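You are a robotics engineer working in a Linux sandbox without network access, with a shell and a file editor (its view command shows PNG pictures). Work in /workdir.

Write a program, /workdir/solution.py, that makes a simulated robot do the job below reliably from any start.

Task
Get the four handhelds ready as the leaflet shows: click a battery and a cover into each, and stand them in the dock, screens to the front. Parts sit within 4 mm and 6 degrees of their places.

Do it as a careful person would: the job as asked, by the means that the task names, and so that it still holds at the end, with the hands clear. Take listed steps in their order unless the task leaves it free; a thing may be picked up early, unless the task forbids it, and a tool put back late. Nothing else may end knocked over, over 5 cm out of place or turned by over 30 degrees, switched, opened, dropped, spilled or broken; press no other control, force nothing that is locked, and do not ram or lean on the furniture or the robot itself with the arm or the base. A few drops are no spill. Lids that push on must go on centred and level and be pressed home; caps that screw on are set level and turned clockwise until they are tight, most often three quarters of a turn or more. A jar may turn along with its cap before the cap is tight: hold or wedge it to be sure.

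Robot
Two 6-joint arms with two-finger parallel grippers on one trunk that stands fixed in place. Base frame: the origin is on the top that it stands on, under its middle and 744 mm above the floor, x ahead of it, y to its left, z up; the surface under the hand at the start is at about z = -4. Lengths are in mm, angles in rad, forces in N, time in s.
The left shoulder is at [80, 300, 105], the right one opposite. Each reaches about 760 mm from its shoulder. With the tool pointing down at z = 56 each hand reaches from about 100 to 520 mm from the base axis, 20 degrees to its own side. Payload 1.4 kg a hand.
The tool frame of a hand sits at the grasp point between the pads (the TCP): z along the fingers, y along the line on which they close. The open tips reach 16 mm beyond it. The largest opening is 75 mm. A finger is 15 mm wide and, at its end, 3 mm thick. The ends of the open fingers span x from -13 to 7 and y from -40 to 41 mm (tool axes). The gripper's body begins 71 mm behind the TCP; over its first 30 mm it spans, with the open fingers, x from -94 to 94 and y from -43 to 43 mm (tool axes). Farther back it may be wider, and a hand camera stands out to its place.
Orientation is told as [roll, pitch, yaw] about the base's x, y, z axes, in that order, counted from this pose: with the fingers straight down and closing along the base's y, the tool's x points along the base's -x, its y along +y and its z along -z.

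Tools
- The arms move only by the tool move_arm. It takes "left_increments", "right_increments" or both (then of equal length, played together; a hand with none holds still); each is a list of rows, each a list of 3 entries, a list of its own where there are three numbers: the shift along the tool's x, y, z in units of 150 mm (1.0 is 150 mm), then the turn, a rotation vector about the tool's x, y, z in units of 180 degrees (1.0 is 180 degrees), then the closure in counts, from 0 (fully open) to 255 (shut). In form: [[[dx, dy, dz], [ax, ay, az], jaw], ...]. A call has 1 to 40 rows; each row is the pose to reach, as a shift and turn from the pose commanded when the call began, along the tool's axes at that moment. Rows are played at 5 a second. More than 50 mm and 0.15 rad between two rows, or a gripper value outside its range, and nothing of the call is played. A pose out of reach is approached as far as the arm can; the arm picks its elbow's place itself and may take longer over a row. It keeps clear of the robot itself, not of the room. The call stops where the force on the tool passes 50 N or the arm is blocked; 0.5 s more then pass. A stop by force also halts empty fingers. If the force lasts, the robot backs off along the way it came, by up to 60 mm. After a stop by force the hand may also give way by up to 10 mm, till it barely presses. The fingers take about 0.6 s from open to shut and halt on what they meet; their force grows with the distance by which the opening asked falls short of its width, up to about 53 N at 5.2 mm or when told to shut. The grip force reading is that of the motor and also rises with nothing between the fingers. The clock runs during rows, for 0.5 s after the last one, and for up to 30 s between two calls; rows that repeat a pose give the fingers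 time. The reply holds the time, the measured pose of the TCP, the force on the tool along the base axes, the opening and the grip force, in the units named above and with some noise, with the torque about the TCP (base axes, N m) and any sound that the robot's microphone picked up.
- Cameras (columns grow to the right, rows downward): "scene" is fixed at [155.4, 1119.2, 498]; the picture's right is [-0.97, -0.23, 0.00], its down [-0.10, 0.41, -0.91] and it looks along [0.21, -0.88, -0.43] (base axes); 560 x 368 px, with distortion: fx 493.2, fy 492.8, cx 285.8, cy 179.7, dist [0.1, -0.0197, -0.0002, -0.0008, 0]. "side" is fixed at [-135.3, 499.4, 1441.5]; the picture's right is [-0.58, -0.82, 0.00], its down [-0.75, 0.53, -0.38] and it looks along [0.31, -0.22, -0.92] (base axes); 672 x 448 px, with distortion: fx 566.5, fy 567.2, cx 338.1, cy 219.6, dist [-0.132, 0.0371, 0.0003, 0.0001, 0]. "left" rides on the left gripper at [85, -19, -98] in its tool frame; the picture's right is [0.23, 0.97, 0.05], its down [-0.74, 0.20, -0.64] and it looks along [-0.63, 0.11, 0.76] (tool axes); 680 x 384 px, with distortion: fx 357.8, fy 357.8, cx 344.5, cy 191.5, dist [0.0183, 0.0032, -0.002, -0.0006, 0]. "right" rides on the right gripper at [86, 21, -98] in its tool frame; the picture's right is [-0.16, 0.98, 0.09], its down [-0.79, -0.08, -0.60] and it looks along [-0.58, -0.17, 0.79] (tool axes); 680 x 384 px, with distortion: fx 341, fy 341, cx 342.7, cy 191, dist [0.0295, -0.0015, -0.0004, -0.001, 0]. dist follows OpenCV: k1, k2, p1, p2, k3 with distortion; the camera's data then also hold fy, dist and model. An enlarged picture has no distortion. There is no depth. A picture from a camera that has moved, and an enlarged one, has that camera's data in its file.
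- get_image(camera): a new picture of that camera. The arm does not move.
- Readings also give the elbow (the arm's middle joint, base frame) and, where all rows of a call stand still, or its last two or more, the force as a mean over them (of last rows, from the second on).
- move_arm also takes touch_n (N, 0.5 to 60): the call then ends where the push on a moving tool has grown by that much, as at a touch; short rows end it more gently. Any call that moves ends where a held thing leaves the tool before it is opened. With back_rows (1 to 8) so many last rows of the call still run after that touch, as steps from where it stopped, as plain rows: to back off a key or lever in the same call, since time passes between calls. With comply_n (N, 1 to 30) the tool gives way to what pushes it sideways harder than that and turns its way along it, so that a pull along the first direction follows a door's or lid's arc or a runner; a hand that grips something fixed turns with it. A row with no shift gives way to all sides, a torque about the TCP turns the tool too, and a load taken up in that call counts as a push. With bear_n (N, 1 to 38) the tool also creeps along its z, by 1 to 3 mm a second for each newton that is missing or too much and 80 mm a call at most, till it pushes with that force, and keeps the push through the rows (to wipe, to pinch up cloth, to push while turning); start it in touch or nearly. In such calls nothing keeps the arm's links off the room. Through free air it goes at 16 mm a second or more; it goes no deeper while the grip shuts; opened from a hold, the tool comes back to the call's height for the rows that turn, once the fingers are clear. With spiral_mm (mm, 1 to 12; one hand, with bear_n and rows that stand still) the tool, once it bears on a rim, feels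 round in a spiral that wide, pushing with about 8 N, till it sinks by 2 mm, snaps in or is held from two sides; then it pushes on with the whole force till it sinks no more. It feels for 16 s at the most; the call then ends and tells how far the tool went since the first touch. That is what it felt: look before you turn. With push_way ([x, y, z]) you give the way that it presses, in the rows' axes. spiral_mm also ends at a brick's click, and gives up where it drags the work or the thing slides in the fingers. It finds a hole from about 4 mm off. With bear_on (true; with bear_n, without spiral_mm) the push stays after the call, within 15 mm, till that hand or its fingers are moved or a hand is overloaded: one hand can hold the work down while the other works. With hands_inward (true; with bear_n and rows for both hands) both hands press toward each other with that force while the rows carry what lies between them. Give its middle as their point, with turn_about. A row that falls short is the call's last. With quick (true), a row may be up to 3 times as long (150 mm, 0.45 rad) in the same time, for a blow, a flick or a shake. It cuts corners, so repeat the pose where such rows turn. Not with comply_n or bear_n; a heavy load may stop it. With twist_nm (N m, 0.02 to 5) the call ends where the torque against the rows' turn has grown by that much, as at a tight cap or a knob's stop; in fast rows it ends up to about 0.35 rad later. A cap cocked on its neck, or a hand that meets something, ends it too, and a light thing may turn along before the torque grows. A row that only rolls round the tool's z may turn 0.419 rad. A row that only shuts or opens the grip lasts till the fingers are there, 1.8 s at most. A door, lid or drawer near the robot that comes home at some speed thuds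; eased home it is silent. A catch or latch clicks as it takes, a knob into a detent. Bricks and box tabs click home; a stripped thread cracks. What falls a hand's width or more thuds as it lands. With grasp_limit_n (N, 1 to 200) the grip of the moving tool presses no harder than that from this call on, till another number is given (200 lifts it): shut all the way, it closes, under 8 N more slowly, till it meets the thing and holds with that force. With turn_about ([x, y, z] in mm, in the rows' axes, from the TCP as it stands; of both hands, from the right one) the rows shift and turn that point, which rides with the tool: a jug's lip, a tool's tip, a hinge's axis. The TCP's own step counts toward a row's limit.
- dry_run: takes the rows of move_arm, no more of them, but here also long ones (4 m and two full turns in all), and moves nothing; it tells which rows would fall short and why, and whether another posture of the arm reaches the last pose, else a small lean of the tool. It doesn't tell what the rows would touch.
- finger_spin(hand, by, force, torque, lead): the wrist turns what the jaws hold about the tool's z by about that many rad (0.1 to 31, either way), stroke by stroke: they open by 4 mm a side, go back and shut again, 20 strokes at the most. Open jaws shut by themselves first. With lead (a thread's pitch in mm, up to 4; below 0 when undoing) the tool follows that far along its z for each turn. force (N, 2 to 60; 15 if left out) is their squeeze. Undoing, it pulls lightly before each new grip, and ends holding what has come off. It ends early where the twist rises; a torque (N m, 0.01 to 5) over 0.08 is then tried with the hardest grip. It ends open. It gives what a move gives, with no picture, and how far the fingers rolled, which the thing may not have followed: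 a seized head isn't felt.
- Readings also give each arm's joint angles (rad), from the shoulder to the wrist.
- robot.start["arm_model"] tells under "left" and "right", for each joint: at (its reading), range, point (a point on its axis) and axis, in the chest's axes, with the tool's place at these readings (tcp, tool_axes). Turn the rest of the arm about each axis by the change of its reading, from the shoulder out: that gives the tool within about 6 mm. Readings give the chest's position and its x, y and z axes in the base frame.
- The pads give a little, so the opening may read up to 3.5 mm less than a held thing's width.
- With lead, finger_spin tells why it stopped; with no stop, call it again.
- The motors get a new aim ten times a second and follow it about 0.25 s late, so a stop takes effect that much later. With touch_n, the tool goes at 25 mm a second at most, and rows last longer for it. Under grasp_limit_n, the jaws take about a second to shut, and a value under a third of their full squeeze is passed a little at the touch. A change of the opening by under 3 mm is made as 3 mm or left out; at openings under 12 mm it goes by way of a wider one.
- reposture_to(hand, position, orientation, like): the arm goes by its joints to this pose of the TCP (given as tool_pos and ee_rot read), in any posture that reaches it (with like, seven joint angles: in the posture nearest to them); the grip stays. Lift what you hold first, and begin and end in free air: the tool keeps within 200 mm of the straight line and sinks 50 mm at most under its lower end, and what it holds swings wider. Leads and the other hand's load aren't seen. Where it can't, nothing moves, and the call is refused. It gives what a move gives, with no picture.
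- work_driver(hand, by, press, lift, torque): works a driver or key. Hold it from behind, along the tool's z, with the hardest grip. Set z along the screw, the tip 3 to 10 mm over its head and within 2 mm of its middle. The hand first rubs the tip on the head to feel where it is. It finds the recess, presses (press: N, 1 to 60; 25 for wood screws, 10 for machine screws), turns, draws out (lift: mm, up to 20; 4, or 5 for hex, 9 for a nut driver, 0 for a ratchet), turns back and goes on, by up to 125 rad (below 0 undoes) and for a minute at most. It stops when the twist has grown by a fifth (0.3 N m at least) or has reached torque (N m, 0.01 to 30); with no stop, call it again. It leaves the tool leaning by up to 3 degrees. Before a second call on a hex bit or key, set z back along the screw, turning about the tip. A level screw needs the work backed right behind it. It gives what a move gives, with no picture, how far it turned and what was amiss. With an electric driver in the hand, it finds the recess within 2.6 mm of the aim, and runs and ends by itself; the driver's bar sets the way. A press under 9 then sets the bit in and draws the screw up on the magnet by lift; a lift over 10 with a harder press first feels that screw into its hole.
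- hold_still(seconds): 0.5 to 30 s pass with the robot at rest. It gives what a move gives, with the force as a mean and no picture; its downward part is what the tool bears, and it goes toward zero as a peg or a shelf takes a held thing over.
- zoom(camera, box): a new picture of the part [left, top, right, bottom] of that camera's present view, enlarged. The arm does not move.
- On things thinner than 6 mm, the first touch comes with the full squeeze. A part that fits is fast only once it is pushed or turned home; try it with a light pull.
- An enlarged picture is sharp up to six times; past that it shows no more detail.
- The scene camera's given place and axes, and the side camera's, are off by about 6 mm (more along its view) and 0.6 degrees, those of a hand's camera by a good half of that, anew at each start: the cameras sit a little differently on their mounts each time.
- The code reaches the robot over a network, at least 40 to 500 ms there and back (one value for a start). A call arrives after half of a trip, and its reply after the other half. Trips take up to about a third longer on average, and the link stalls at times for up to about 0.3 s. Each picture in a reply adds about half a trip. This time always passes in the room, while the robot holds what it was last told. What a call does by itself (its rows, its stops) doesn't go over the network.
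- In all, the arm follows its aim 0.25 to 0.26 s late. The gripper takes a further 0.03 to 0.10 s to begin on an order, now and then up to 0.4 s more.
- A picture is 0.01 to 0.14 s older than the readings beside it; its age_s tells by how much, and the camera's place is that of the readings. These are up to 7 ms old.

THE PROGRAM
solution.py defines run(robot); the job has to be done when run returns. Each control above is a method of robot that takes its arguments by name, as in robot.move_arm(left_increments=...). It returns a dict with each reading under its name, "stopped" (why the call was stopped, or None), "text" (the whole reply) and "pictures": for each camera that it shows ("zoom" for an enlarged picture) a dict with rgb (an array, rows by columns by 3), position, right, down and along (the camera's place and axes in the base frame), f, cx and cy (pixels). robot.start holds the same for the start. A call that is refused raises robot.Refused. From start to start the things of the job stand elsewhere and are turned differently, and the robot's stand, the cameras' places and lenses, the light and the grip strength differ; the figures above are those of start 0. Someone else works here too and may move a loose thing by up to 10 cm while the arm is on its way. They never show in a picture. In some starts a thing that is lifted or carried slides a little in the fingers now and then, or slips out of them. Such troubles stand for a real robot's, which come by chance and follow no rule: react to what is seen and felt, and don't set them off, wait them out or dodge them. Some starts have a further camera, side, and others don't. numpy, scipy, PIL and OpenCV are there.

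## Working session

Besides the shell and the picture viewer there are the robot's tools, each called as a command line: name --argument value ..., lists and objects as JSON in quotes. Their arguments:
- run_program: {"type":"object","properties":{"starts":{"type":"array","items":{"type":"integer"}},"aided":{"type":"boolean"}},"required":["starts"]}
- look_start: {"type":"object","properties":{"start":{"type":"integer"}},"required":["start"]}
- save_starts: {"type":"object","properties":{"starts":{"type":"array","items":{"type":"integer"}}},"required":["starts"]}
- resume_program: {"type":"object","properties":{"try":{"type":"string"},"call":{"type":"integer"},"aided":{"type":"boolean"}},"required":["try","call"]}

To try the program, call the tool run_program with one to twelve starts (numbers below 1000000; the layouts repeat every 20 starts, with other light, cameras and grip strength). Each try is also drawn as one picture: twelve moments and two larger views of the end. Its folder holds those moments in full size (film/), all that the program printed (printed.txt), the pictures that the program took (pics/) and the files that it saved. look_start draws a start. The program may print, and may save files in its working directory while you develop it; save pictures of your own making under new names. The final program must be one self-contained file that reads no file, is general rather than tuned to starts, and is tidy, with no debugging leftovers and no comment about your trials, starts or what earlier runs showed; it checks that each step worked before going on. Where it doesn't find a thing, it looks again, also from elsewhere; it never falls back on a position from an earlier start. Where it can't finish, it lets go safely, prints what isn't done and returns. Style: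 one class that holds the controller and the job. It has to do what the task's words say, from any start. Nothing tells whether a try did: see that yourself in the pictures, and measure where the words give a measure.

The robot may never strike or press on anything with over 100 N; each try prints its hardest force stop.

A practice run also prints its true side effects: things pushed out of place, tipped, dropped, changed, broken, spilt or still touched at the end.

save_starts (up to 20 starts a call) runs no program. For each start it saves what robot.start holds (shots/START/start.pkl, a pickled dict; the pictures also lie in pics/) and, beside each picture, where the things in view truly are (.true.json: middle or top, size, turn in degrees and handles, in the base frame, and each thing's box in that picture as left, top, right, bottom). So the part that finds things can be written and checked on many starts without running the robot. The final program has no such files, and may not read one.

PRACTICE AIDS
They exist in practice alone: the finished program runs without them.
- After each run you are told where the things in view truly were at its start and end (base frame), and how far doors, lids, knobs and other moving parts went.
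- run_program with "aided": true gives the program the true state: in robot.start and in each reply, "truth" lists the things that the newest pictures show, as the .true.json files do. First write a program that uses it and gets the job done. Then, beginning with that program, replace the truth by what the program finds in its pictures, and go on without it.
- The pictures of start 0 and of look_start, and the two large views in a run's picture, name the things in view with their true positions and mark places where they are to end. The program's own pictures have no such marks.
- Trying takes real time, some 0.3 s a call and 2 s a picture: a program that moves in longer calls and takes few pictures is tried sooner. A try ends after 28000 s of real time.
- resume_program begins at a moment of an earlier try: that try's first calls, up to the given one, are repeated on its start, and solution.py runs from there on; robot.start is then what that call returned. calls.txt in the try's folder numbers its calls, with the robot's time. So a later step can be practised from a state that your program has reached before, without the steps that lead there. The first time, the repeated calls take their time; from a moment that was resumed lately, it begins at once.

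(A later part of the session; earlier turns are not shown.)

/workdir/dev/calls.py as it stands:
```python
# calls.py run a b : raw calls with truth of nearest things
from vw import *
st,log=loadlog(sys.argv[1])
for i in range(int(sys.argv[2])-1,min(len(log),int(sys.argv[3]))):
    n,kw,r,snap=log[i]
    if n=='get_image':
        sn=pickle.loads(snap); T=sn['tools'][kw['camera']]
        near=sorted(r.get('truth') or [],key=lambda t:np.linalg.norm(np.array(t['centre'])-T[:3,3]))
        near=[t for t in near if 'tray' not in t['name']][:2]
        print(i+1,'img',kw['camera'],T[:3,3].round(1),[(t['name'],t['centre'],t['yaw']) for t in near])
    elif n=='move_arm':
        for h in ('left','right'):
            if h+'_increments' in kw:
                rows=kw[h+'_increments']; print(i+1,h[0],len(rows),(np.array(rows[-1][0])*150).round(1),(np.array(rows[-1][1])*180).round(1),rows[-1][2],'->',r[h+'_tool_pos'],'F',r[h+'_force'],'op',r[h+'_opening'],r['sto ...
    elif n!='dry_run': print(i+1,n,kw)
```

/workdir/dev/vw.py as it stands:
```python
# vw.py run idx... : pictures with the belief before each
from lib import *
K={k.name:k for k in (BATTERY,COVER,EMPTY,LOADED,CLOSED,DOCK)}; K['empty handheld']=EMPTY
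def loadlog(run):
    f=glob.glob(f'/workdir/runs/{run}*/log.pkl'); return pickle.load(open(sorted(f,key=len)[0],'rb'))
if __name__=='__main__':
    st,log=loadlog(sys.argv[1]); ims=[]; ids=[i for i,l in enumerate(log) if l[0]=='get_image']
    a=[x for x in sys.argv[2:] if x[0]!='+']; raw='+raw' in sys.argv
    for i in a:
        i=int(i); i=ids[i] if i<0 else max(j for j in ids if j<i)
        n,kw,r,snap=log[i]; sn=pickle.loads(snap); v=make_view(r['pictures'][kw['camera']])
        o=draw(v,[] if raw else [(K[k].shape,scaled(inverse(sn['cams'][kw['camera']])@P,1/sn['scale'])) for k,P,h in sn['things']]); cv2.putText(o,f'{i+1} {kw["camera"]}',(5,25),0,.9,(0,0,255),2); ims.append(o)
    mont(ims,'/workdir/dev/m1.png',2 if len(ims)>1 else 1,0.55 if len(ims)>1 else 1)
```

View /workdir/dev/m1.png

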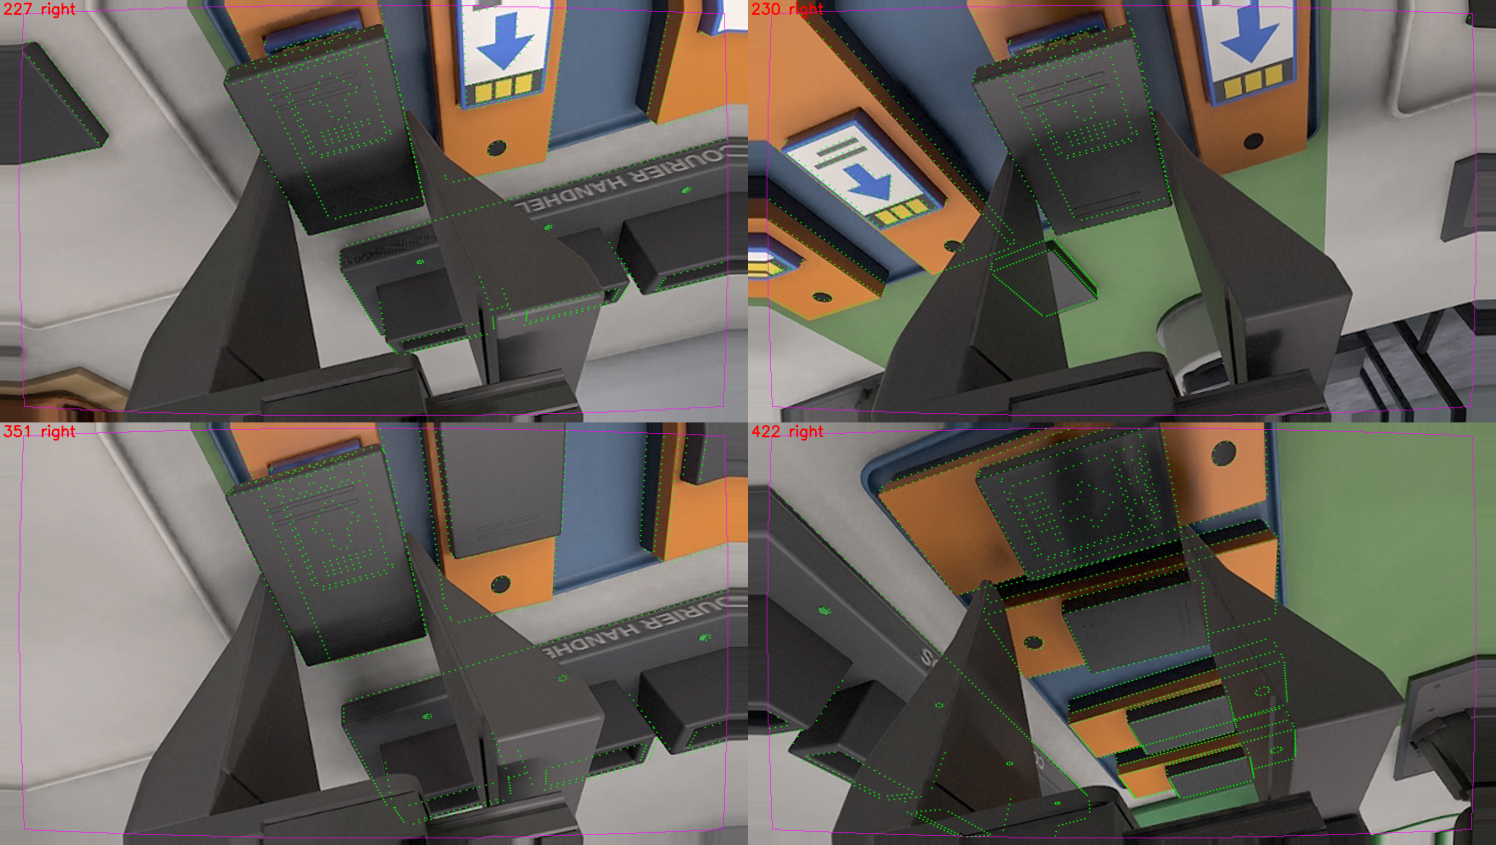

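```bash
cd /workdir/dev && export OMP_NUM_THREADS=1 OPENBLAS_NUM_THREADS=1 && python calls.py 022_start100 404 422 | cut -c1-160; python vw.py 022_start100 405 409 414 417
```

```text
404 l 10 [-136.9 -159.7    2.6] [1.2 0.2 7.8] 255 -> [259.2, -73.2, 80.5] F [-2.9, 5.6, -1.6] op 46.2  
405 img left [270.9 -74.8  84.2] [('battery cover', [263.0, -76.0, 64.0], 82.0), ('battery', [261.0, -75.0, 22.0], 82.0)]
406 l 3 [ 4.1  0.8 24.3] [ 0.4  0.4 -0.2] 255 -> [256.8, -71.9, 53.5] F [2.1, -4.3, 1.2] op 46.2  
407 l 1 [-1.9 -0.4 -2. ] [ 0.1 -0.1 -0.2] 255 -> [259.2, -73.7, 56.4] F [-2.1, 3.6, -2.0] op 46.2  
408 l 1 [1.1 1.1 0.5] [-0.3  0.2 -0. ] 255 -> [258.3, -71.8, 55.3] F [-2.2, 1.8, -1.1] op 46.2  
409 img left [268.3 -72.8  57.8] [('battery cover', [260.0, -75.0, 39.0], 82.0), ('battery', [261.0, -75.0, 22.0], 82.0)]
410 l 1 [-1.5  0.3  0.8] [-0.5 -1.1 -0.7] 255 -> [258.5, -71.4, 55.0] F [-1.1, 1.3, -0.4] op 46.2  
411 l 1 [-1.4 -0.2  0.5] [-0.1 -0.4 -0.5] 255 -> [259.6, -71.8, 55.2] F [-1.9, 3.8, -1.5] op 46.2  
412 img left [267.  -73.6  57.2] [('battery cover', [263.0, -74.0, 39.0], 83.0), ('battery', [261.0, -75.0, 22.0], 82.0)]
413 l 3 [ 1.3 -0.7  8.1] [ 0.  -0.4  0.2] 255 -> [258.8, -72.4, 49.4] F [1.4, -3.5, 3.3] op 46.2  
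414 img left [265.4 -73.4  51.1] [('battery cover', [262.0, -75.0, 33.0], 83.0), ('battery', [261.0, -75.0, 22.0], 82.0)]
415 l 2 [0. 0. 0.] [0. 0. 0.] 61 -> [259.3, -72.3, 47.7] F [1.9, -3.3, 0.2] op 57.2  
416 l 3 [ -4.5   0.2 -29.7] [ 0. -0. -0.] 61 -> [260.6, -74.1, 76.2] F [-1.4, 3.7, -0.7] op 57.2  
417 img left [266.3 -75.1  78. ] [('battery cover', [261.0, -75.0, 28.0], 81.0), ('battery', [261.0, -75.0, 22.0], 82.0)]
419 l 21 [114.5 404.9 -79.7] [ -1.1   8.9 -26.7] 61 -> [198.2, 347.4, 134.1] F [2.3, -0.2, 2.4] op 57.2  
421 r 15 [ 56.9 295.7  44. ] [  -2.4   -3.1 -100.9] 34 -> [263.0, -66.1, 76.7] F [-2.6, -3.1, -1.3] op 65.5  
422 img right [271.9 -70.1  80.2] [('battery cover', [261.0, -75.0, 28.0], 81.0), ('battery', [261.0, -75.0, 22.0], 82.0)]
```

View /workdir/dev/m1.png

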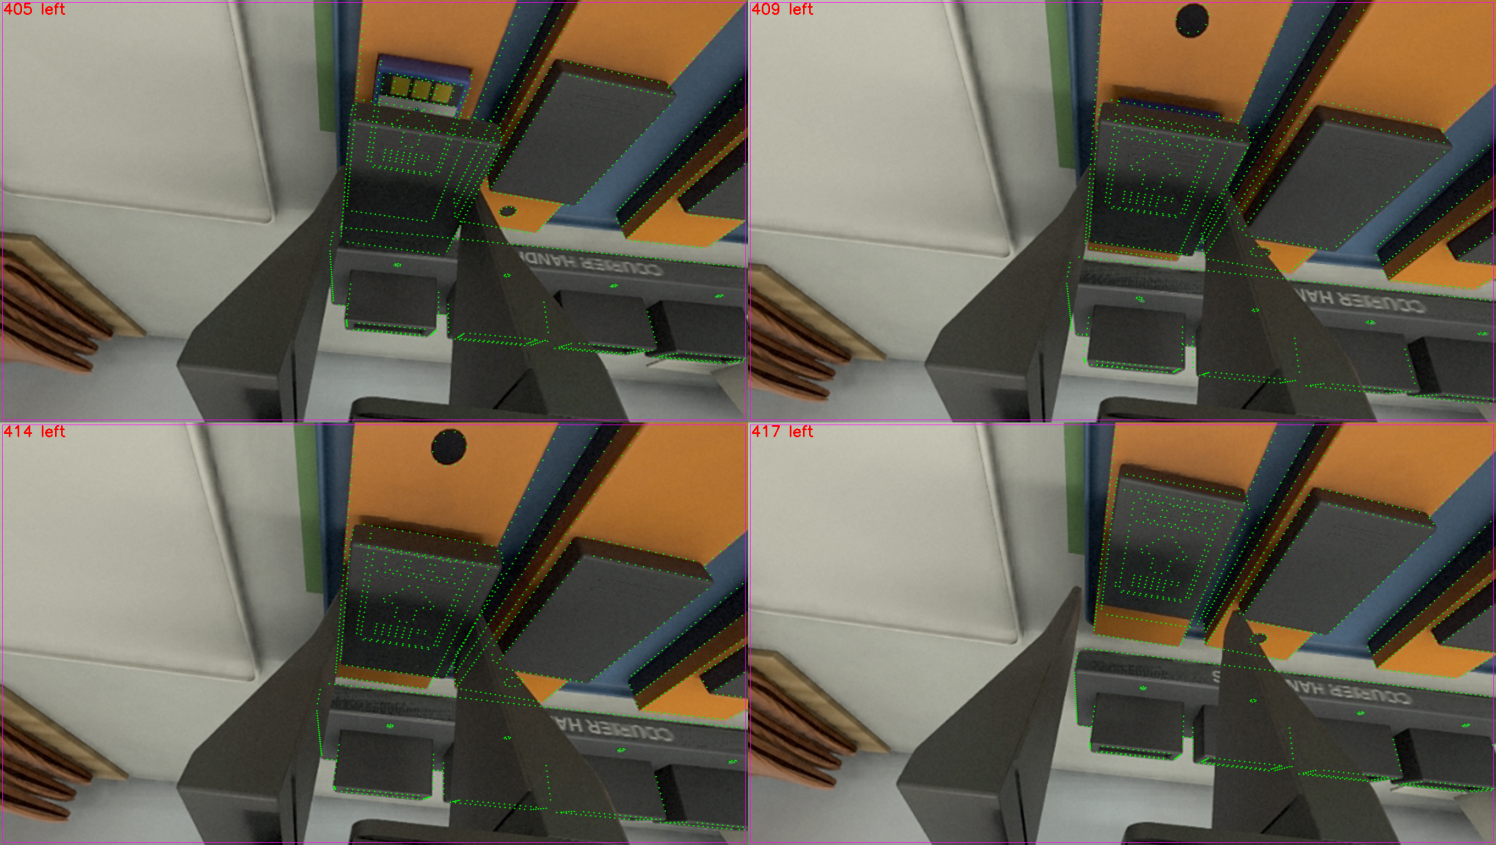

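```bash
cd /workdir && wc -l src/* && cat src/a_geom.py src/b_arm.py
```

```text
  102 src/a_geom.py
   73 src/b_arm.py
  126 src/c_shape.py
  185 src/d_models.py
  157 src/e_view.py
  149 src/j1_belief.py
  191 src/j2_look.py
  172 src/j3_move.py
  446 src/j4_handle.py
    4 src/z_run.py
 1605 total
"""Click a battery and a cover into each of four handhelds and stand them in their dock.

The hand cameras fit edge models of the things to their pictures. One Kalman filter takes all
these fits, and so learns where the things are and how far each arm truly is from its readings.
"""
import contextlib
import itertools
import math
from types import SimpleNamespace

import cv2
import numpy as np
from scipy import fft, linalg, ndimage
from scipy.optimize import linear_sum_assignment
from scipy.spatial import ConvexHull
from scipy.spatial.distance import cdist
from scipy.spatial.transform import Rotation

EYE = np.eye(3)
DOWN = np.diag([-1.0, 1.0, -1.0, 1.0])  # the tool pointing down, closing along y


# ---------------------------------------------------------------- poses (4 x 4, mm)

def shift(x=0.0, y=0.0, z=0.0):
    pose = np.eye(4)
    pose[:3, 3] = x, y, z
    return pose


def turn(x=0.0, y=0.0, z=0.0):
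    """The turn by a rotation vector in degrees."""
    return nudge((0.0, 0.0, 0.0, math.radians(x), math.radians(y), math.radians(z)))


def nudge(v):
    """The pose of a shift (mm) and a rotation vector (rad)."""
    pose = np.eye(4)
    pose[:3, :3] = cv2.Rodrigues(np.array(v[3:6], float))[0]
    pose[:3, 3] = v[:3]
    return pose


def lying(x, y, z, yaw):
    return shift(x, y, z) @ turn(z=yaw)


def inverse(pose):
    out = np.eye(4)
    out[:3, :3] = pose[:3, :3].T
    out[:3, 3] = -pose[:3, :3].T @ pose[:3, 3]
    return out


def scaled(pose, factor):
    out = pose.copy()
    out[:3, 3] *= factor
    return out


def apply(pose, points):
    return np.asarray(points, float) @ pose[:3, :3].T + pose[:3, 3]


def rotvec(m):
    v = 0.5 * np.array([m[2, 1] - m[1, 2], m[0, 2] - m[2, 0], m[1, 0] - m[0, 1]])
    sine, cosine = math.sqrt(v @ v), 0.5 * (m[0, 0] + m[1, 1] + m[2, 2] - 1)
    if cosine < -0.9:
        return Rotation.from_matrix(m[:3, :3]).as_rotvec()
    return v if sine < 1e-9 else v * (math.atan2(sine, cosine) / sine)


def between(a, b):
    """The nudge that leads from pose a to pose b, in the axes of a."""
    step = inverse(a) @ b
    return np.concatenate([step[:3, 3], rotvec(step)])


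def gap(a, b):
    """Distance (mm) and angle (degrees) between two poses."""
    v = between(a, b)
    return np.linalg.norm(v[:3]), math.degrees(np.linalg.norm(v[3:]))


def heading(pose):
    return math.degrees(math.atan2(pose[1, 0], pose[0, 0]))


def lean(pose):
    return math.degrees(math.acos(np.clip(pose[2, 2], -1, 1)))


def adjoint(pose):
    """The matrix that takes a nudge of a pose to the same motion about the outer frame."""
    out = np.kron(np.eye(2), pose[:3, :3])
    out[:3, 3:] = np.cross(pose[:3, 3], pose[:3, :3].T).T
    return out


def spread(mm, degrees):
    """Standard deviations for a nudge."""
    return np.concatenate([np.ones(3) * mm, np.ones(3) * np.radians(degrees)])


# ---------------------------------------------------------------- kinematics

JOINTS = [0, 1, 3, 4, 5, 6]  # the third reading belongs to no joint
SQUARE = np.array([0, 0, np.pi / 2, np.pi / 2, np.pi / 2, 0])  # upper arm up, tool down


def make_arm(model, chest):
    """An arm of a yaw joint, three parallel joints, a side tilt and a roll, told from its foot."""
    points, axes = np.array(model["point"], float)[JOINTS] + chest, np.array(model["axis"], float)[JOINTS]
    foot = points[0] * (1, 1, 0)
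    arm = SimpleNamespace(foot=shift(*foot), points=points - foot, axes=axes / np.linalg.norm(axes, axis=1)[:, None],
                          at=np.array(model["at"], float)[JOINTS], limits=np.array(model["range"], float)[JOINTS],
                          tool=shift(*(np.array(model["tcp"]) + chest - foot)))
    arm.tool[:3, :3] = Rotation.from_matrix(np.array(model["tool_axes"]).T).as_matrix()
    arm.tool, arm.points, arm.axes = chain(arm, SQUARE)
    arm.at, p = SQUARE, arm.points
    arm.sense = np.sign([arm.axes[0, 2], arm.axes[4, 0], arm.axes[5, 2]])
    arm.wrist = apply(inverse(arm.tool), [p[5, 0], p[5, 1], p[4, 2]])
    arm.shoulder = p[1, [0, 2]]
    arm.upper = p[2, 2] - p[1, 2]
    arm.fore = math.hypot(p[3, 0] - p[2, 0], p[3, 2] - p[2, 2])
    arm.crook = math.atan2(p[3, 2] - p[2, 2], p[3, 0] - p[2, 0])
    arm.neck = p[3, 2] - p[4, 2]
    return arm


def chain(arm, q):
    """The tool's pose, and a point and the direction of each joint's axis."""
    rot, pos = np.eye(3), np.zeros(3)
    points, axes = np.empty((6, 3)), np.empty((6, 3))
    for i in range(6):
        points[i], axes[i] = rot @ arm.points[i] + pos, rot @ arm.axes[i]
        rot = rot @ cv2.Rodrigues(arm.axes[i] * (q[i] - arm.at[i]))[0]
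        pos = points[i] - rot @ arm.points[i]
    pose = shift(*pos)
    pose[:3, :3] = rot
    return pose @ arm.tool, points, axes


def posture_of(arm, pose):
    """A pose as the wrist's bearing, radius and height, and the tool's pitch, tilt and roll."""
    x, y, height = apply(pose, arm.wrist)
    bearing = math.atan2(y, x)
    c, s = math.cos(bearing), math.sin(bearing)
    m = np.array([[c, s, 0], [-s, c, 0], [0, 0, 1]]) @ pose[:3, :3] @ DOWN[:3, :3]
    return np.array([bearing, math.hypot(x, y), height, math.atan2(m[0, 2], m[2, 2]),
                     -math.asin(max(-1.0, min(1.0, m[1, 2]))), math.atan2(m[1, 0], m[1, 1])])


def pose_of(arm, posture):
    bearing, _, _, pitch, tilt, roll = np.degrees(posture)
    return (turn(z=bearing) @ shift(posture[1], 0, posture[2]) @ turn(y=pitch) @ turn(x=tilt) @ turn(z=roll)
            @ DOWN @ shift(*-arm.wrist))


def joints_of(arm, pose):
    """The joint angles of a pose, limits aside; a pose that is too far away stretches the arm."""
    bearing, radius, height, pitch, tilt, roll = posture_of(arm, pose)
    out = radius + arm.neck * math.sin(pitch) - arm.shoulder[0]
    up = height + arm.neck * math.cos(pitch) - arm.shoulder[1]
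    cosine = (out ** 2 + up ** 2 - arm.upper ** 2 - arm.fore ** 2) / (2 * arm.upper * arm.fore)
    bend = math.acos(max(-1.0, min(1.0, cosine)))
    first = math.atan2(out, up) - math.atan2(arm.fore * math.sin(bend), arm.upper + arm.fore * math.cos(bend))
    second = bend + arm.crook
    return np.array([bearing * arm.sense[0], first, second, pitch + np.pi - first - second,
                     np.pi / 2 + tilt * arm.sense[1], roll * arm.sense[2]])


def slack(arm, q):
    """Degrees that the joint nearest to its end has left; below 0 out of reach."""
    return math.degrees(min((q - arm.limits[:, 0]).min(), (arm.limits[:, 1] - q).min(), q[2] - arm.crook - 0.25))
```

```bash
cd /workdir && cat src/c_shape.py src/d_models.py src/e_view.py
```

```text
# ---------------------------------------------------------------- shapes

# Tints, as shares of red, green, blue and saturation: what grows towards the inside of an edge.
LIGHT = np.array([0.33, 0.34, 0.33, 0.0])
ORANGE = np.array([1.0, -0.4, -0.6, 0.0])
BLUE = np.array([-0.4, -0.6, 1.0, 0.0])
GOLD = np.array([0.5, 0.5, 0.0, 0.0])
GREEN = np.array([-0.5, 1.0, -0.2, 0.0])
SLATE = np.array([-0.15, -0.2, -0.2, -0.8])


def rectangle(x0, x1, y0, y1):
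    return [(x0, y0), (x1, y0), (x1, y1), (x0, y1)]


def disc(x, y, radius, corners=10):
    return [(x + radius * math.cos(a), y + radius * math.sin(a))
            for a in np.linspace(0, 2 * np.pi, corners, endpoint=False)]


def arrow(tail, neck, tip, shaft, barb):
    return [(-shaft, tail), (shaft, tail), (shaft, neck), (barb, neck), (0, tip), (-barb, neck), (-shaft, neck)]


def edge(a, b, face, flank, tint, rounding=0.0, weight=1.0, crease=0.0):
    """An edge between two faces. It counts by `weight` as an outline or as a printed line (no
    flank), and by `crease` where both faces show."""
    return np.r_[a, b, face, flank, tint, rounding, weight, crease]


def printed(frame, polygon, tint, weight=1.0, sides=None):
    """The edges of a polygon that is printed, anticlockwise, on the xy plane of a frame."""
    corners = apply(frame, [(x, y, 0) for x, y in polygon])
    return [edge(corners[i], corners[(i + 1) % len(corners)], frame[:3, 2], np.zeros(3), tint, weight=weight)
            for i in sides or range(len(corners))]


def box(frame, half, tint, rounding, top=1.0, upright=1.0, bottom=1.0, crease=0.0):
    """The edges of a box, with a weight for those at its top, sides and bottom."""
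    half, rot, edges = np.array(half, float), frame[:3, :3], []
    for along, first, second in ((0, 2, 1), (1, 2, 0), (2, 0, 1)):
        for s, t in itertools.product((1, -1), repeat=2):
            weight = upright if along == 2 else top if s > 0 else bottom
            middle, reach = (s * EYE[first] + t * EYE[second]) * half, EYE[along] * (half - rounding)
            edges.append(edge(apply(frame, middle - reach), apply(frame, middle + reach), s * rot[:, first],
                              t * rot[:, second], tint, rounding, weight, crease * (along != 2 and s > 0)))
    return [line for line in edges if line[-2:].any()]


def make_shape(step, edges, blocks=()):
    """Points along the edges of a thing, and the blocks (frame, half size) by which it hides things."""
    rows = []
    for line in edges:
        a, way = line[:3], line[3:6] - line[:3]
        length = np.linalg.norm(way)
        count = max(1, int(length / step))
        rows += [np.r_[a + way * (i + 0.8) / (count + 0.6), way / length, line[6:]] for i in range(count)]
    point, along, face, flank, tint, rest = np.split(np.array(rows), (3, 6, 9, 12, 16), axis=1)
    return SimpleNamespace(step=step, point=point, along=along, face=face, flank=flank, tint=tint,
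                           rounding=rest[:, 0], weight=rest[:, 1], crease=rest[:, 2],
                           blocks=[(frame, np.array(half, float)) for frame, half in blocks])


def facing(shape, eye):
    """The edge points that an eye sees: index, place, way to the inside and weight."""
    distance = np.linalg.norm(eye - shape.point, axis=1)
    ray = (eye - shape.point) / distance[:, None]
    on_face, on_flank = (shape.face * ray).sum(1), (shape.flank * ray).sum(1)
    flat = ~shape.flank.any(1)
    outline = ~flat & (on_face * on_flank < 0)
    weight = np.where(outline | flat & (on_face > 0.2), shape.weight,
                      shape.crease * (on_face > 0.1) * np.clip(1000 * on_flank / distance - 1, 0, 1))
    both = shape.face + shape.flank
    out = np.where(outline[:, None], np.cross(shape.along, ray), both)
    out *= (np.sign((out * both).sum(1)) / (np.linalg.norm(out, axis=1) + 1e-9))[:, None]
    inward = np.where(flat[:, None], np.cross(shape.face, shape.along),
                      np.where(outline[:, None], -out, -shape.flank))
    point = shape.point + shape.rounding[:, None] * (out - both)
    index = np.flatnonzero(weight > 0)
    index = index[~hidden(eye, point[index], shape.blocks, -0.7)]
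    return index, point[index], inward[index], weight[index]


def hidden(eye, points, blocks, margin):
    """Which points lie behind one of the blocks, grown by a margin."""
    out = np.zeros(len(points), bool)
    for frame, half in blocks:
        back = inverse(frame)
        start = apply(back, eye)
        ray = apply(back, points) - start + 1e-9
        a, b = (-half - margin - start) / ray, (half + margin - start) / ray
        enter, leave = np.minimum(a, b).max(1), np.maximum(a, b).min(1)
        out |= (enter < leave) & (enter < 1) & (leave > 0)
    return out


def make_pattern(tint, cell, yaws, layers):
    """How a face looks in one colour contrast, from polygons with their values: for each of several turns,
    the spectra of its area, its values and their squares, on a grid of about 700 mm."""
    size, spectra = fft.next_fast_len(700 // cell, real=True), []
    half = int(np.linalg.norm(layers[0][0], axis=1).max() / cell) + 1
    for yaw in yaws:
        canvas = np.zeros((8 * half + 4, 8 * half + 4, 2), np.float32)
        for polygon, value in layers:
            corners = np.array(polygon) @ turn(z=yaw)[:2, :2].T * 4 / cell + 4 * half + 1.5
            cv2.fillPoly(canvas, [np.rint(corners).astype(np.int32)], (value, 1))
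        ink, area = cv2.split(cv2.resize(canvas, None, fx=0.25, fy=0.25, interpolation=cv2.INTER_AREA))
        spectra.append(fft.rfft2(np.array([area, ink, ink * ink]), (size, size)).conj())
    return SimpleNamespace(tint=tint, cell=cell, size=size, half=half, yaws=yaws, spectra=spectra)


def distances(points, frame, half):
    """How far points are from a box; below 0 inside it."""
    beyond = np.abs(apply(inverse(frame), points)) - half
    return np.linalg.norm(np.maximum(beyond, 0), axis=-1) + np.minimum(beyond.max(-1), 0)


def inside(point, boxes):
    return any(distances(point, frame, half) < 0 for frame, half in boxes)


def apart(a, b):
    """The least distance between two sets of balls."""
    return (cdist(a[:, :3], b[:, :3]) - a[:, 3:] - b[:, 3]).min()


# ---------------------------------------------------------------- the things, at their largest size
# x runs across a thing, y the way its arrow points, z out of its back; the dock's y is its rear.

ORIGIN = np.eye(4)
BATTERY_SEAT = shift(z=11.0)
COVER_SEAT = shift(z=16.5)
MOUTHS = [shift(85 * k, 1.3, 58.6) @ turn(x=-10) for k in (-1.5, -0.5, 0.5, 1.5)]
STANDING = shift(z=43) @ turn(z=180) @ turn(x=90)  # a handheld in a pocket, from the pocket's mouth
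FACE_UP = turn(y=180)
FACES = (ORIGIN, FACE_UP)
SCREEN, BUTTON = rectangle(-20.25, 20.25, -3.4, 58.2), rectangle(-9.55, 9.55, -16.8, -7.3)


def make_kind(name, step, edges, solids, support, scores=(0.7, 0.8), blocks=None):
    """A kind of thing: its shape, the boxes that it fills, the support that a first sight of it needs,
    and the scores that a later and a first sight need."""
    solids = [(frame, np.array(half, float)) for frame, half in solids]
    return SimpleNamespace(name=name, shape=make_shape(step, edges, blocks or solids), solids=solids,
                           half=solids[0][1], support=support, scores=scores)


def battery_edges(frame, bottom):
    top = frame @ shift(z=7.1)
    edges = box(frame, (18.5, 27.5, 7), BLUE, 1.0, bottom=bottom)
    edges += printed(top, rectangle(-16.6, 16.6, -25.5, 15.25), GOLD)
    edges += printed(top, rectangle(-16.6, 16.6, 15.25, 25.3), -BLUE, 0.3, (1, 2, 3))
    edges += printed(top, arrow(-10.25, -0.1, 12.25, 3.9, 11.6), -GOLD)
    edges += printed(top, rectangle(-13, 7, -20.9, -18.8), -LIGHT, 0.5, (0, 2))
    edges += printed(top, rectangle(-13, 13, -16.25, -14.15), -LIGHT, 0.5, (0, 2))
    for x in (-8.6, 0, 8.6):
        edges += printed(top, rectangle(x - 3.4, x + 3.4, 16.75, 24.6), GOLD)
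    return edges


def cover_edges(frame):
    return (box(frame, (24, 34, 5.45), SLATE, 1.15, bottom=0.4)
            + box(frame, (24, 34, 5.2), LIGHT, 1.15, top=0, upright=0, bottom=0, crease=1))


def handheld_edges():
    edges = box(shift(z=6.45), (27, 75, 4.55), ORANGE, 1.1, bottom=0, upright=0.5, crease=0.2)
    edges += printed(shift(z=11.3), disc(0, 58.2, 5), -ORANGE)
    for yaw, a, b in ((0, 26, 75), (90, 74, 27), (180, 26, 75), (270, 74, 27)):
        edges += printed(turn(z=yaw) @ shift(y=-b) @ turn(x=90), rectangle(-a, a, 1.9, 11), ORANGE, 0.5, (0,))
    return edges


def front_edges():
    face = FACE_UP @ shift(z=11.2)
    edges = box(FACE_UP @ shift(z=4.55), (27, 75, 6.45), SLATE, 2.0, top=0.5, upright=0.5, bottom=0)
    edges += printed(face, SCREEN, BLUE + 0.5 * LIGHT, 0.7) + printed(face, BUTTON, GOLD, 2.0)
    for top in (-20.5, -32.3, -44.1, -55.9):
        edges += printed(face, rectangle(-20, 20, top - 9.4, top), LIGHT, 0.6)
    return edges


def rim_edges(frame, a, b, tint, rounding, weight, crease):
    """The rim of a hollow with the half sizes a and b."""
    sides = [(frame @ turn(z=yaw), *half) for yaw, half in zip((0, 90, 180, 270), [(a, b), (b, a)] * 2)]
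    return [edge(apply(side, (-c, -d, 0)), apply(side, (c, -d, 0)), side[:3, 2], side[:3, 1], tint, rounding,
                 weight, crease) for side, c, d in sides]


def bay_edges():
    edges = rim_edges(shift(z=11), 18.8, 28.1, ORANGE, 1.1, 1.0, 0.2)
    edges += printed(shift(z=4.3), arrow(-10.9, -0.3, 13.15, 4.5, 12.9), LIGHT)
    for x in (-9.3, 0, 9.3):
        edges += printed(shift(z=4.3), rectangle(x - 3.7, x + 3.7, 17.7, 26.05), GOLD)
    return edges


def make_dock():
    edges, blocks = box(shift(z=11), (180, 50, 11), -LIGHT, 2.5, bottom=0.5), [(shift(z=11), (179, 49, 10.5))]
    for mouth in MOUTHS:
        edges += box(mouth @ shift(z=-17), (35, 18, 17), -LIGHT, 2.3, bottom=0)
        edges += rim_edges(mouth, 28.2, 12.2, LIGHT, 1.5, 0.7, 0.4)
        edges += printed(shift(z=22.9), disc(mouth[0, 3], -38.4, 2.35, 6), GREEN, 3)
        for side in (1, -1):
            blocks += [(mouth @ shift(0, 15 * side, -22), (35, 2.5, 21.5)),
                       (mouth @ shift(32 * side, 0, -22), (2.5, 18, 21.5))]
    solids = [(shift(z=11), (180, 50, 11))] + [(mouth @ shift(z=-20), (35, 18, 20)) for mouth in MOUTHS]
    return make_kind("dock", 4.0, edges, solids, 90, (0.52, 0.67), blocks)


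BODY = (ORIGIN, (27, 75, 11))
BATTERY = make_kind("battery", 2.5, battery_edges(ORIGIN, 0.3), [(ORIGIN, (18.5, 27.5, 7))], 45)
COVER = make_kind("cover", 2.5, cover_edges(ORIGIN), [(ORIGIN, (24, 34, 5.5))], 28, (0.72, 0.86))
EMPTY = make_kind("handheld without battery", 3.0, handheld_edges() + bay_edges(), [BODY], 55, (0.7, 0.8),
                  [(shift(z=-4), (27, 75, 7))] + [(shift(k * 23.15, 0, 7), (3.85, 75, 4)) for k in (1, -1)]
                  + [(shift(0, k * 51.65, 7), (27, 23.35, 4)) for k in (1, -1)])
LOADED = make_kind("handheld with battery", 3.0, handheld_edges() + battery_edges(BATTERY_SEAT, 0),
                   [BODY, (BATTERY_SEAT, BATTERY.half)], 55)
CLOSED = make_kind("handheld with cover", 3.0, handheld_edges() + front_edges() + cover_edges(COVER_SEAT),
                   [BODY, (COVER_SEAT, COVER.half)], 55)
DOCK = make_dock()
HANDHELDS = (EMPTY, LOADED, CLOSED)

# What to search a picture for: a pattern, its height over the floor, and what it may turn out to be.
SEARCHES = [
    (make_pattern(-LIGHT, 6, range(-135, -44, 3),
                  [(rectangle(-200, 200, -70, 80), 0), (rectangle(-180, 180, -58, 55), 1)]),
     (14,), 1, [(DOCK, shift(x, y, -18)) for x in range(-60, 61, 15) for y in (-10, 10)]),
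    (make_pattern(ORANGE, 3, range(0, 180, 6),
                  [(rectangle(-35, 35, -85, 85), 0), (rectangle(-27, 27, -75, 75), 1),
                   (rectangle(-20, 20, -29, 29), 0)]),
     (22,), 5, [(kind, lying(0, 0, -11, yaw)) for kind in HANDHELDS for yaw in (0, 180)]),
    (make_pattern(GOLD, 2, range(0, 360, 12),
                  [(rectangle(-23, 23, -32, 32), 0), (rectangle(-17, 17, -26, 15), 1),
                   (arrow(-10.5, 0, 12.5, 4, 12), 0.1), (rectangle(-12.5, 12.5, 17, 25), 0.6),
                   (rectangle(-13, 11, -21, -14.5), 0.5)]),
     (14, 38), 6, [(BATTERY, shift(z=-7))]),
    (make_pattern(-LIGHT, 3, range(0, 180, 10), [(rectangle(-35, 35, -45, 45), 0), (rectangle(-26, 26, -36, 36), 1)]),
     (5.5, 30), 8, [(COVER, ORIGIN)]),
]


# ---------------------------------------------------------------- the hand (y from a finger's pad outward)

FINGER = [(-40, 1.25, -22.5), (-8.1, -0.15, 14.7), (3.65, 0.2, 16.45), (4.5, 2.8, 16.6), (4.7, 7.6, -11.3),
          (4.85, 16.85, -33.7)]
FINGER_HULLS = (FINGER[:5] + [(5, 0, -22)],
                [FINGER[0], FINGER[4], (5, 0, -11), (5, 24, -44), (5, 28, -56), (5, 28, -75), (5, 0, -75),
                 (-90, 1, -58), (-90, 1, -75)])
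FINGER_BALLS = np.array([(-6.5, 1.5, 13.4, 1.5), (3, 1.5, 15, 1.5)] + [
    (x, radius, z, radius) for z, radius, back, count in (
        (7, 2.2, -12, 2), (0, 2.8, -18, 3), (-12, 4, -27, 3), (-25, 6.5, -36, 3), (-40, 10, -47, 3),
        (-60, 13.5, -80, 4)) for x in np.linspace(back, 5 - radius, count)])
PALM_BALLS = [(x, y, -85, 18) for x in (-80, -44, -8) for y in (-29, 0, 29)] + [
    (-44, 0, -120, 34), (-44, 0, -150, 36), (-44, 0, -185, 38), (5, 0, -125, 16), (30, 0, -122, 16), (55, 0, -118, 16)]
LINKS = np.r_[np.linspace(*np.eye(6)[[3, 2]], 6), np.linspace(*np.eye(6)[[2, 1]], 6)[1:4]]  # shares of the joints' places
LATTICE = np.array(list(itertools.product((-1, 0, 1), (-1, -0.5, 0, 0.5, 1), (-1, 1))))
FIXTURES = [(shift(z=15), (58, 58, 20)), (shift(z=30), (42, 42, 30)), (shift(z=55), (32, 32, 60)),
            (shift(-65, 0, 350), (85, 22, 250))] + [
    solid for y in (300, -300) for solid in ((shift(67, y, 70), (48, 45, 75)), (shift(60, y, 0), (52, 102, 10)))]


def on_finger(points, side, opening):
    """Points of a finger in the tool's axes."""
    points = np.array(points, float)
    points[:, 1] = side * (points[:, 1] + opening / 2)
    return points


def finger_shape(opening, eye):
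    """The outline of both fingers as the hand's camera sees it."""
    edges = []
    for side in (1, -1):
        corners = on_finger(FINGER[0 if opening / 2 - side * eye[1] > 6 else 2:], side, opening)[::-side]
        edges += [edge(a, b, (0.66, 0, -0.75), np.zeros(3), -LIGHT, weight=3 if np.linalg.norm(a - b) < 5 else 1)
                  for a, b in zip(corners, corners[1:])]
    return make_shape(1.0, edges)


# ---------------------------------------------------------------- grasps

def make_grasp(kind, frame, tilt, price, reach=(4, 0, 16.5)):
    """A grasp that brings the tool's point `reach` to the origin of a frame on a thing. The fingers
    come down the frame's z and close along its y; `tilt` leans the hand towards its camera."""
    return SimpleNamespace(frame=frame, hold=turn(y=-tilt) @ DOWN @ shift(*np.negative(reach)), price=price,
                           width=2 * np.abs(frame[:3, 1]) @ kind.half)


BATTERY.grasps, COVER.grasps = (
    [make_grasp(kind, face @ lying(0, 0, -3, yaw) @ shift(-5), tilt, price + (yaw % 180 == 0) * across)
     for face in FACES for yaw in (0, 90, 180, 270) for tilt, price in ((0, 0), (-10, 1), (10, 1), (20, 4))]
    for kind, across in ((BATTERY, 0.5), (COVER, 1.5)))
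CLOSED.grasps = [make_grasp(CLOSED, lying(0, y, -4.5, yaw) @ shift(-5), tilt, abs(tilt) / 15 + abs(y) / 15)
                 for yaw in (90, 270) for y in (0, -18, -36) for tilt in (0, -12, 15, 30)]
CLOSED.grasps += [make_grasp(CLOSED, FACE_UP @ lying(0, y, 1, 90), tilt, price + abs(y - 36) / 10, (-2, 0, 5))
                  for y in (48, 36) for tilt, price in ((-35, 0), (-20, 1.5), (-45, 0.5))]
PRESSES = {kind.name: [make_grasp(kind, lying(0, 0, kind.half[2], yaw), tilt, tilt / 10)
                       for yaw in (0, 90, 180, 270) for tilt in (0, 12)] for kind in (BATTERY, COVER)}

STAGES = (SimpleNamespace(part=BATTERY, before=EMPTY, after=LOADED, seat=BATTERY_SEAT, yaws=(0,)),
          SimpleNamespace(part=COVER, before=LOADED, after=CLOSED, seat=COVER_SEAT, yaws=(0, 180)))
ON_SEAT = (2.5, 11, 6)  # the misfit up to which a part can be pressed home


def least(table):
    """The index of a table's least effort."""
    if not np.isfinite(table).any():
        raise RuntimeError("neither hand reaches")
    return np.unravel_index(table.argmin(), table.shape)


# ---------------------------------------------------------------- pictures (poses in the camera's axes)

EDGE_NOISE = 0.7  # pixels
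CLOSE, NEAR, WIDE, FAR = (2, 2), (4, 2, 2), (16, 8, 3, 2, 2), (24, 16, 8, 3, 2, 2)  # the reaches of a fit's rounds
SWARM = np.random.default_rng(0).normal(size=(100, 6)) * (np.arange(100) * 0.382 % 1)[:, None]


def camera_pose(picture):
    pose = shift(*picture["position"])
    axes = np.array([picture["right"], picture["down"], picture["along"]]).T
    pose[:3, :3] = Rotation.from_matrix(axes).as_matrix()
    return pose


def make_view(picture):
    """A picture without its distortion, and for each pixel the depth up to which nothing hides things."""
    f, centre = picture["f"], np.array([picture["cx"], picture["cy"]])
    rgb = picture["rgb"].astype(np.float32)
    free = np.full(rgb.shape[:2], 2000, np.float32)
    if picture.get("dist") is not None:
        lens, ideal = (np.array([[f, 0, centre[0]], [0, fy, centre[1]], [0, 0, 1]]) for fy in (picture["fy"], f))
        maps = cv2.initUndistortRectifyMap(lens, np.array(picture["dist"], float), None, ideal,
                                           free.shape[::-1], cv2.CV_32FC1)
        rgb = cv2.remap(rgb, *maps, cv2.INTER_CUBIC, borderMode=cv2.BORDER_REPLICATE)
        free = cv2.remap(free, *maps, cv2.INTER_NEAREST)
    smooth = cv2.GaussianBlur(rgb, (0, 0), 0.7)
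    colour = np.dstack([rgb, 100 * np.ptp(smooth, axis=2) / (np.abs(smooth).max(2) + 25)])
    return SimpleNamespace(f=f, centre=centre, colour=colour, free=cv2.erode(free, np.ones((5, 5)), borderValue=0))


def project(view, points):
    return view.centre + view.f * points[..., :2] / np.maximum(points[..., 2:], 1.0)


def shows(view, points):
    """Which points fall on a free part of the picture."""
    u, v = np.rint(project(view, points)).astype(int).T
    height, width = view.free.shape
    ok = (points[:, 2] > 20) & (u >= 0) & (u < width) & (v >= 0) & (v < height)
    ok[ok] = view.free[v[ok], u[ok]] > points[ok, 2]
    return ok


def leave_out(view, points, margin):
    """Leave out the part of the picture that a convex body covers."""
    points = points[points[:, 2] > 10]
    if len(points) > 2:
        hull = cv2.convexHull(np.rint(project(view, points)).astype(np.int32))
        cv2.fillConvexPoly(view.free, hull, 0)
        cv2.polylines(view.free, [hull], True, 0, 2 * margin)


def laid_on(view, plane, half, cell):
    """The picture laid onto a plane (rows along its y), and which cells of it are in view."""
    x, y = np.meshgrid(*(np.arange(-int(h / cell), int(h / cell) + 1) * cell for h in half))
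    points = apply(plane, np.c_[x.ravel(), y.ravel(), np.zeros(x.size)])
    steep = np.abs(points @ plane[:3, 2]) > 0.33 * np.linalg.norm(points, axis=1)
    pixels = project(view, points).reshape(*x.shape, 2).astype(np.float32)
    smooth = cv2.GaussianBlur(view.colour, (0, 0), 0.5 * cell)
    return cv2.remap(smooth, pixels, None, cv2.INTER_LINEAR), (shows(view, points) & steep).reshape(x.shape)


def candidates(view, pattern, plane, count):
    """The likeliest poses of a pattern on a plane, by masked correlation over all its turns."""
    cell, grid = pattern.cell, (pattern.size, pattern.size)
    colour, seen = laid_on(view, plane, (335, 335), cell)
    value, middle = colour @ pattern.tint * seen, len(seen) // 2 - pattern.half
    picture = fft.rfft2(np.array([seen, value, value * value], np.float32), grid)[[0, 0, 0, 1, 2, 1]]
    best, yaws = np.zeros(grid, np.float32), np.zeros(grid)
    for yaw, spectra in zip(pattern.yaws, pattern.spectra):
        n, t, tt, v, vv, tv = fft.irfft2(picture * spectra[[0, 1, 2, 0, 0, 1]], grid)
        n = np.maximum(n, 1)
        energy = np.maximum(tt - t * t / n, 0.02 * n) * np.maximum(vv - v * v / n, 60 * n)
        score = (tv - t * v / n) / np.sqrt(energy) * np.clip(2 * n / spectra[0, 0, 0].real - 0.5, 0, 1)
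        yaws[score > best] = yaw
        best = np.maximum(best, score)
    found = []
    while len(found) < count and best.max() > 0.45:
        row, column = (int(i) for i in np.unravel_index(best.argmax(), grid))
        found.append(plane @ lying((column - middle) * cell, (row - middle) * cell, 0, yaws[row, column]))
        cv2.circle(best, (column, row), int(30 / cell), 0, -1)
    return found


def edges_in(view, shape, pose, blocks=()):
    """The shape's edge points in view: index, place, pixel, normal to the inside and weight."""
    index, point, inward, weight = facing(shape, inverse(pose)[:3, 3])
    point = apply(pose, point)
    ok = shows(view, point)
    if ok.any():
        ok &= ~hidden(np.zeros(3), point, blocks, 1.0)
    index, point, inward, weight = index[ok], point[ok], inward[ok], weight[ok]
    pixel = project(view, point)
    along = project(view, point + 0.1 * shape.along[index] @ pose[:3, :3].T) - pixel
    normal = along[:, ::-1] * (1, -1) / (np.linalg.norm(along, axis=1)[:, None] + 1e-12)
    inward = project(view, point + 0.1 * inward @ pose[:3, :3].T) - pixel
    normal *= np.sign((normal * inward).sum(1))[:, None]
    spacing = np.linalg.norm(along, axis=1) * 10 * shape.step
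    return index, point, pixel, normal, weight * np.minimum(1, spacing / 5)


def match_edges(view, tint, pixel, normal, reach):
    """For each edge point, how far along its normal the picture has its strongest such edges, and how strong."""
    steps = np.arange(-2 * reach - 4, 2 * reach + 5) / 2
    line = pixel[:, None] + steps[:, None] * normal[:, None]
    side = 1.2 * normal[:, None, ::-1] * (1, -1)
    colour = sum(cv2.remap(view.colour, (line + k * side).astype(np.float32), None, cv2.INTER_LINEAR,
                           borderMode=cv2.BORDER_REPLICATE) for k in (-1, 0, 1)) / 3
    slope = ndimage.correlate1d(np.einsum("ijk,ik->ij", colour, tint), [-0.3, -0.45, 0, 0.45, 0.3], axis=1)
    before, here, after = slope[:, 2:-4], slope[:, 3:-3], slope[:, 4:-2]
    strength = np.maximum(here, 0) * (here >= before) * (here > after)
    offset = steps[3:-3] + np.clip(0.25 * (before - after) / np.minimum(before - 2 * here + after, -1e-6), -0.25, 0.25)
    best = np.arange(len(pixel)), np.argsort(-strength, axis=1)[:, :2 + reach // 5].T
    return offset[best], strength[best]


def fit_shape(view, shape, guess, doubt, reaches, blocks=()):
    """Fit a shape to the picture's edges, from a guess that is good to the spread `doubt`. Each round
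    lets a swarm of starts settle on the edges within its reach (pixels), and goes on from the best.

    Gives the pose, its covariance, the amount of edges in view, the amount found (support),
    their ratio (score) and the points found."""
    pose, prior = guess, np.diag(1 / doubt ** 2)
    for reach in reaches:
        index, point, pixel, normal, weight = edges_in(view, shape, pose, blocks)
        if len(index) < 12:
            return SimpleNamespace(pose=guess, amount=0.0, support=0.0, score=0.0)
        offset, strength = match_edges(view, shape.tint[index], pixel, normal, reach)
        trust = np.clip((strength - 1.5) / 4, 0, 1)
        worth = trust * (strength + 10) / (strength + 14)
        pull = view.f / point[:, 2:] * np.c_[normal, -(normal * point[:, :2] / point[:, 2:]).sum(1)]
        rows = np.c_[pull @ pose[:3, :3], np.cross(point - pose[:3, 3], pull) @ pose[:3, :3]]
        back, steps = between(pose, guess), SWARM[:1 if reach < 3 else 4 * reach] * doubt
        steps *= min(1.0, 1.3 * reach / np.linalg.norm(rows * doubt, axis=1).mean())
        for width in np.geomspace(max(1.0, 0.3 * reach), 0.7, 3 + min(reach // 2, 4)):
            miss = offset - (steps @ rows.T)[:, None]
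            share = worth / (1 + (miss / width) ** 2) ** 2
            share *= weight / np.maximum(share.sum(1, keepdims=True), 1) / EDGE_NOISE ** 2
            information = rows.T @ (share.sum(1)[:, :, None] * rows) + prior
            steps = np.linalg.solve(information, ((share * offset).sum(1) @ rows + prior @ back)[:, :, None])[:, :, 0]
        miss = offset - (steps @ rows.T)[:, None]
        best = ((worth * np.exp(-miss ** 2)).max(1) @ weight - 0.5 * (((steps - back) / doubt) ** 2).sum(1)).argmax()
        pose = pose @ nudge(steps[best])
    support = weight * (trust * (np.abs(miss[best]) < 1) * (strength > 0.6 * strength[0])).max(0)
    return SimpleNamespace(pose=pose, noise=np.linalg.inv(information[best]), amount=weight.sum(), support=support.sum(),
                           score=support.sum() / weight.sum(), points=point[support > 0.9 * weight])


def merit(fit):
    return fit.score * fit.support ** 0.3


def explained(view, fit):
    """Whether a fit has found little but the edges of the things that have been found before."""
    return fit.support < 5 or (cdist(project(view, fit.points), project(view, view.points)) < 4).any(1).sum() >= 0.6 * len(fit.points)
```

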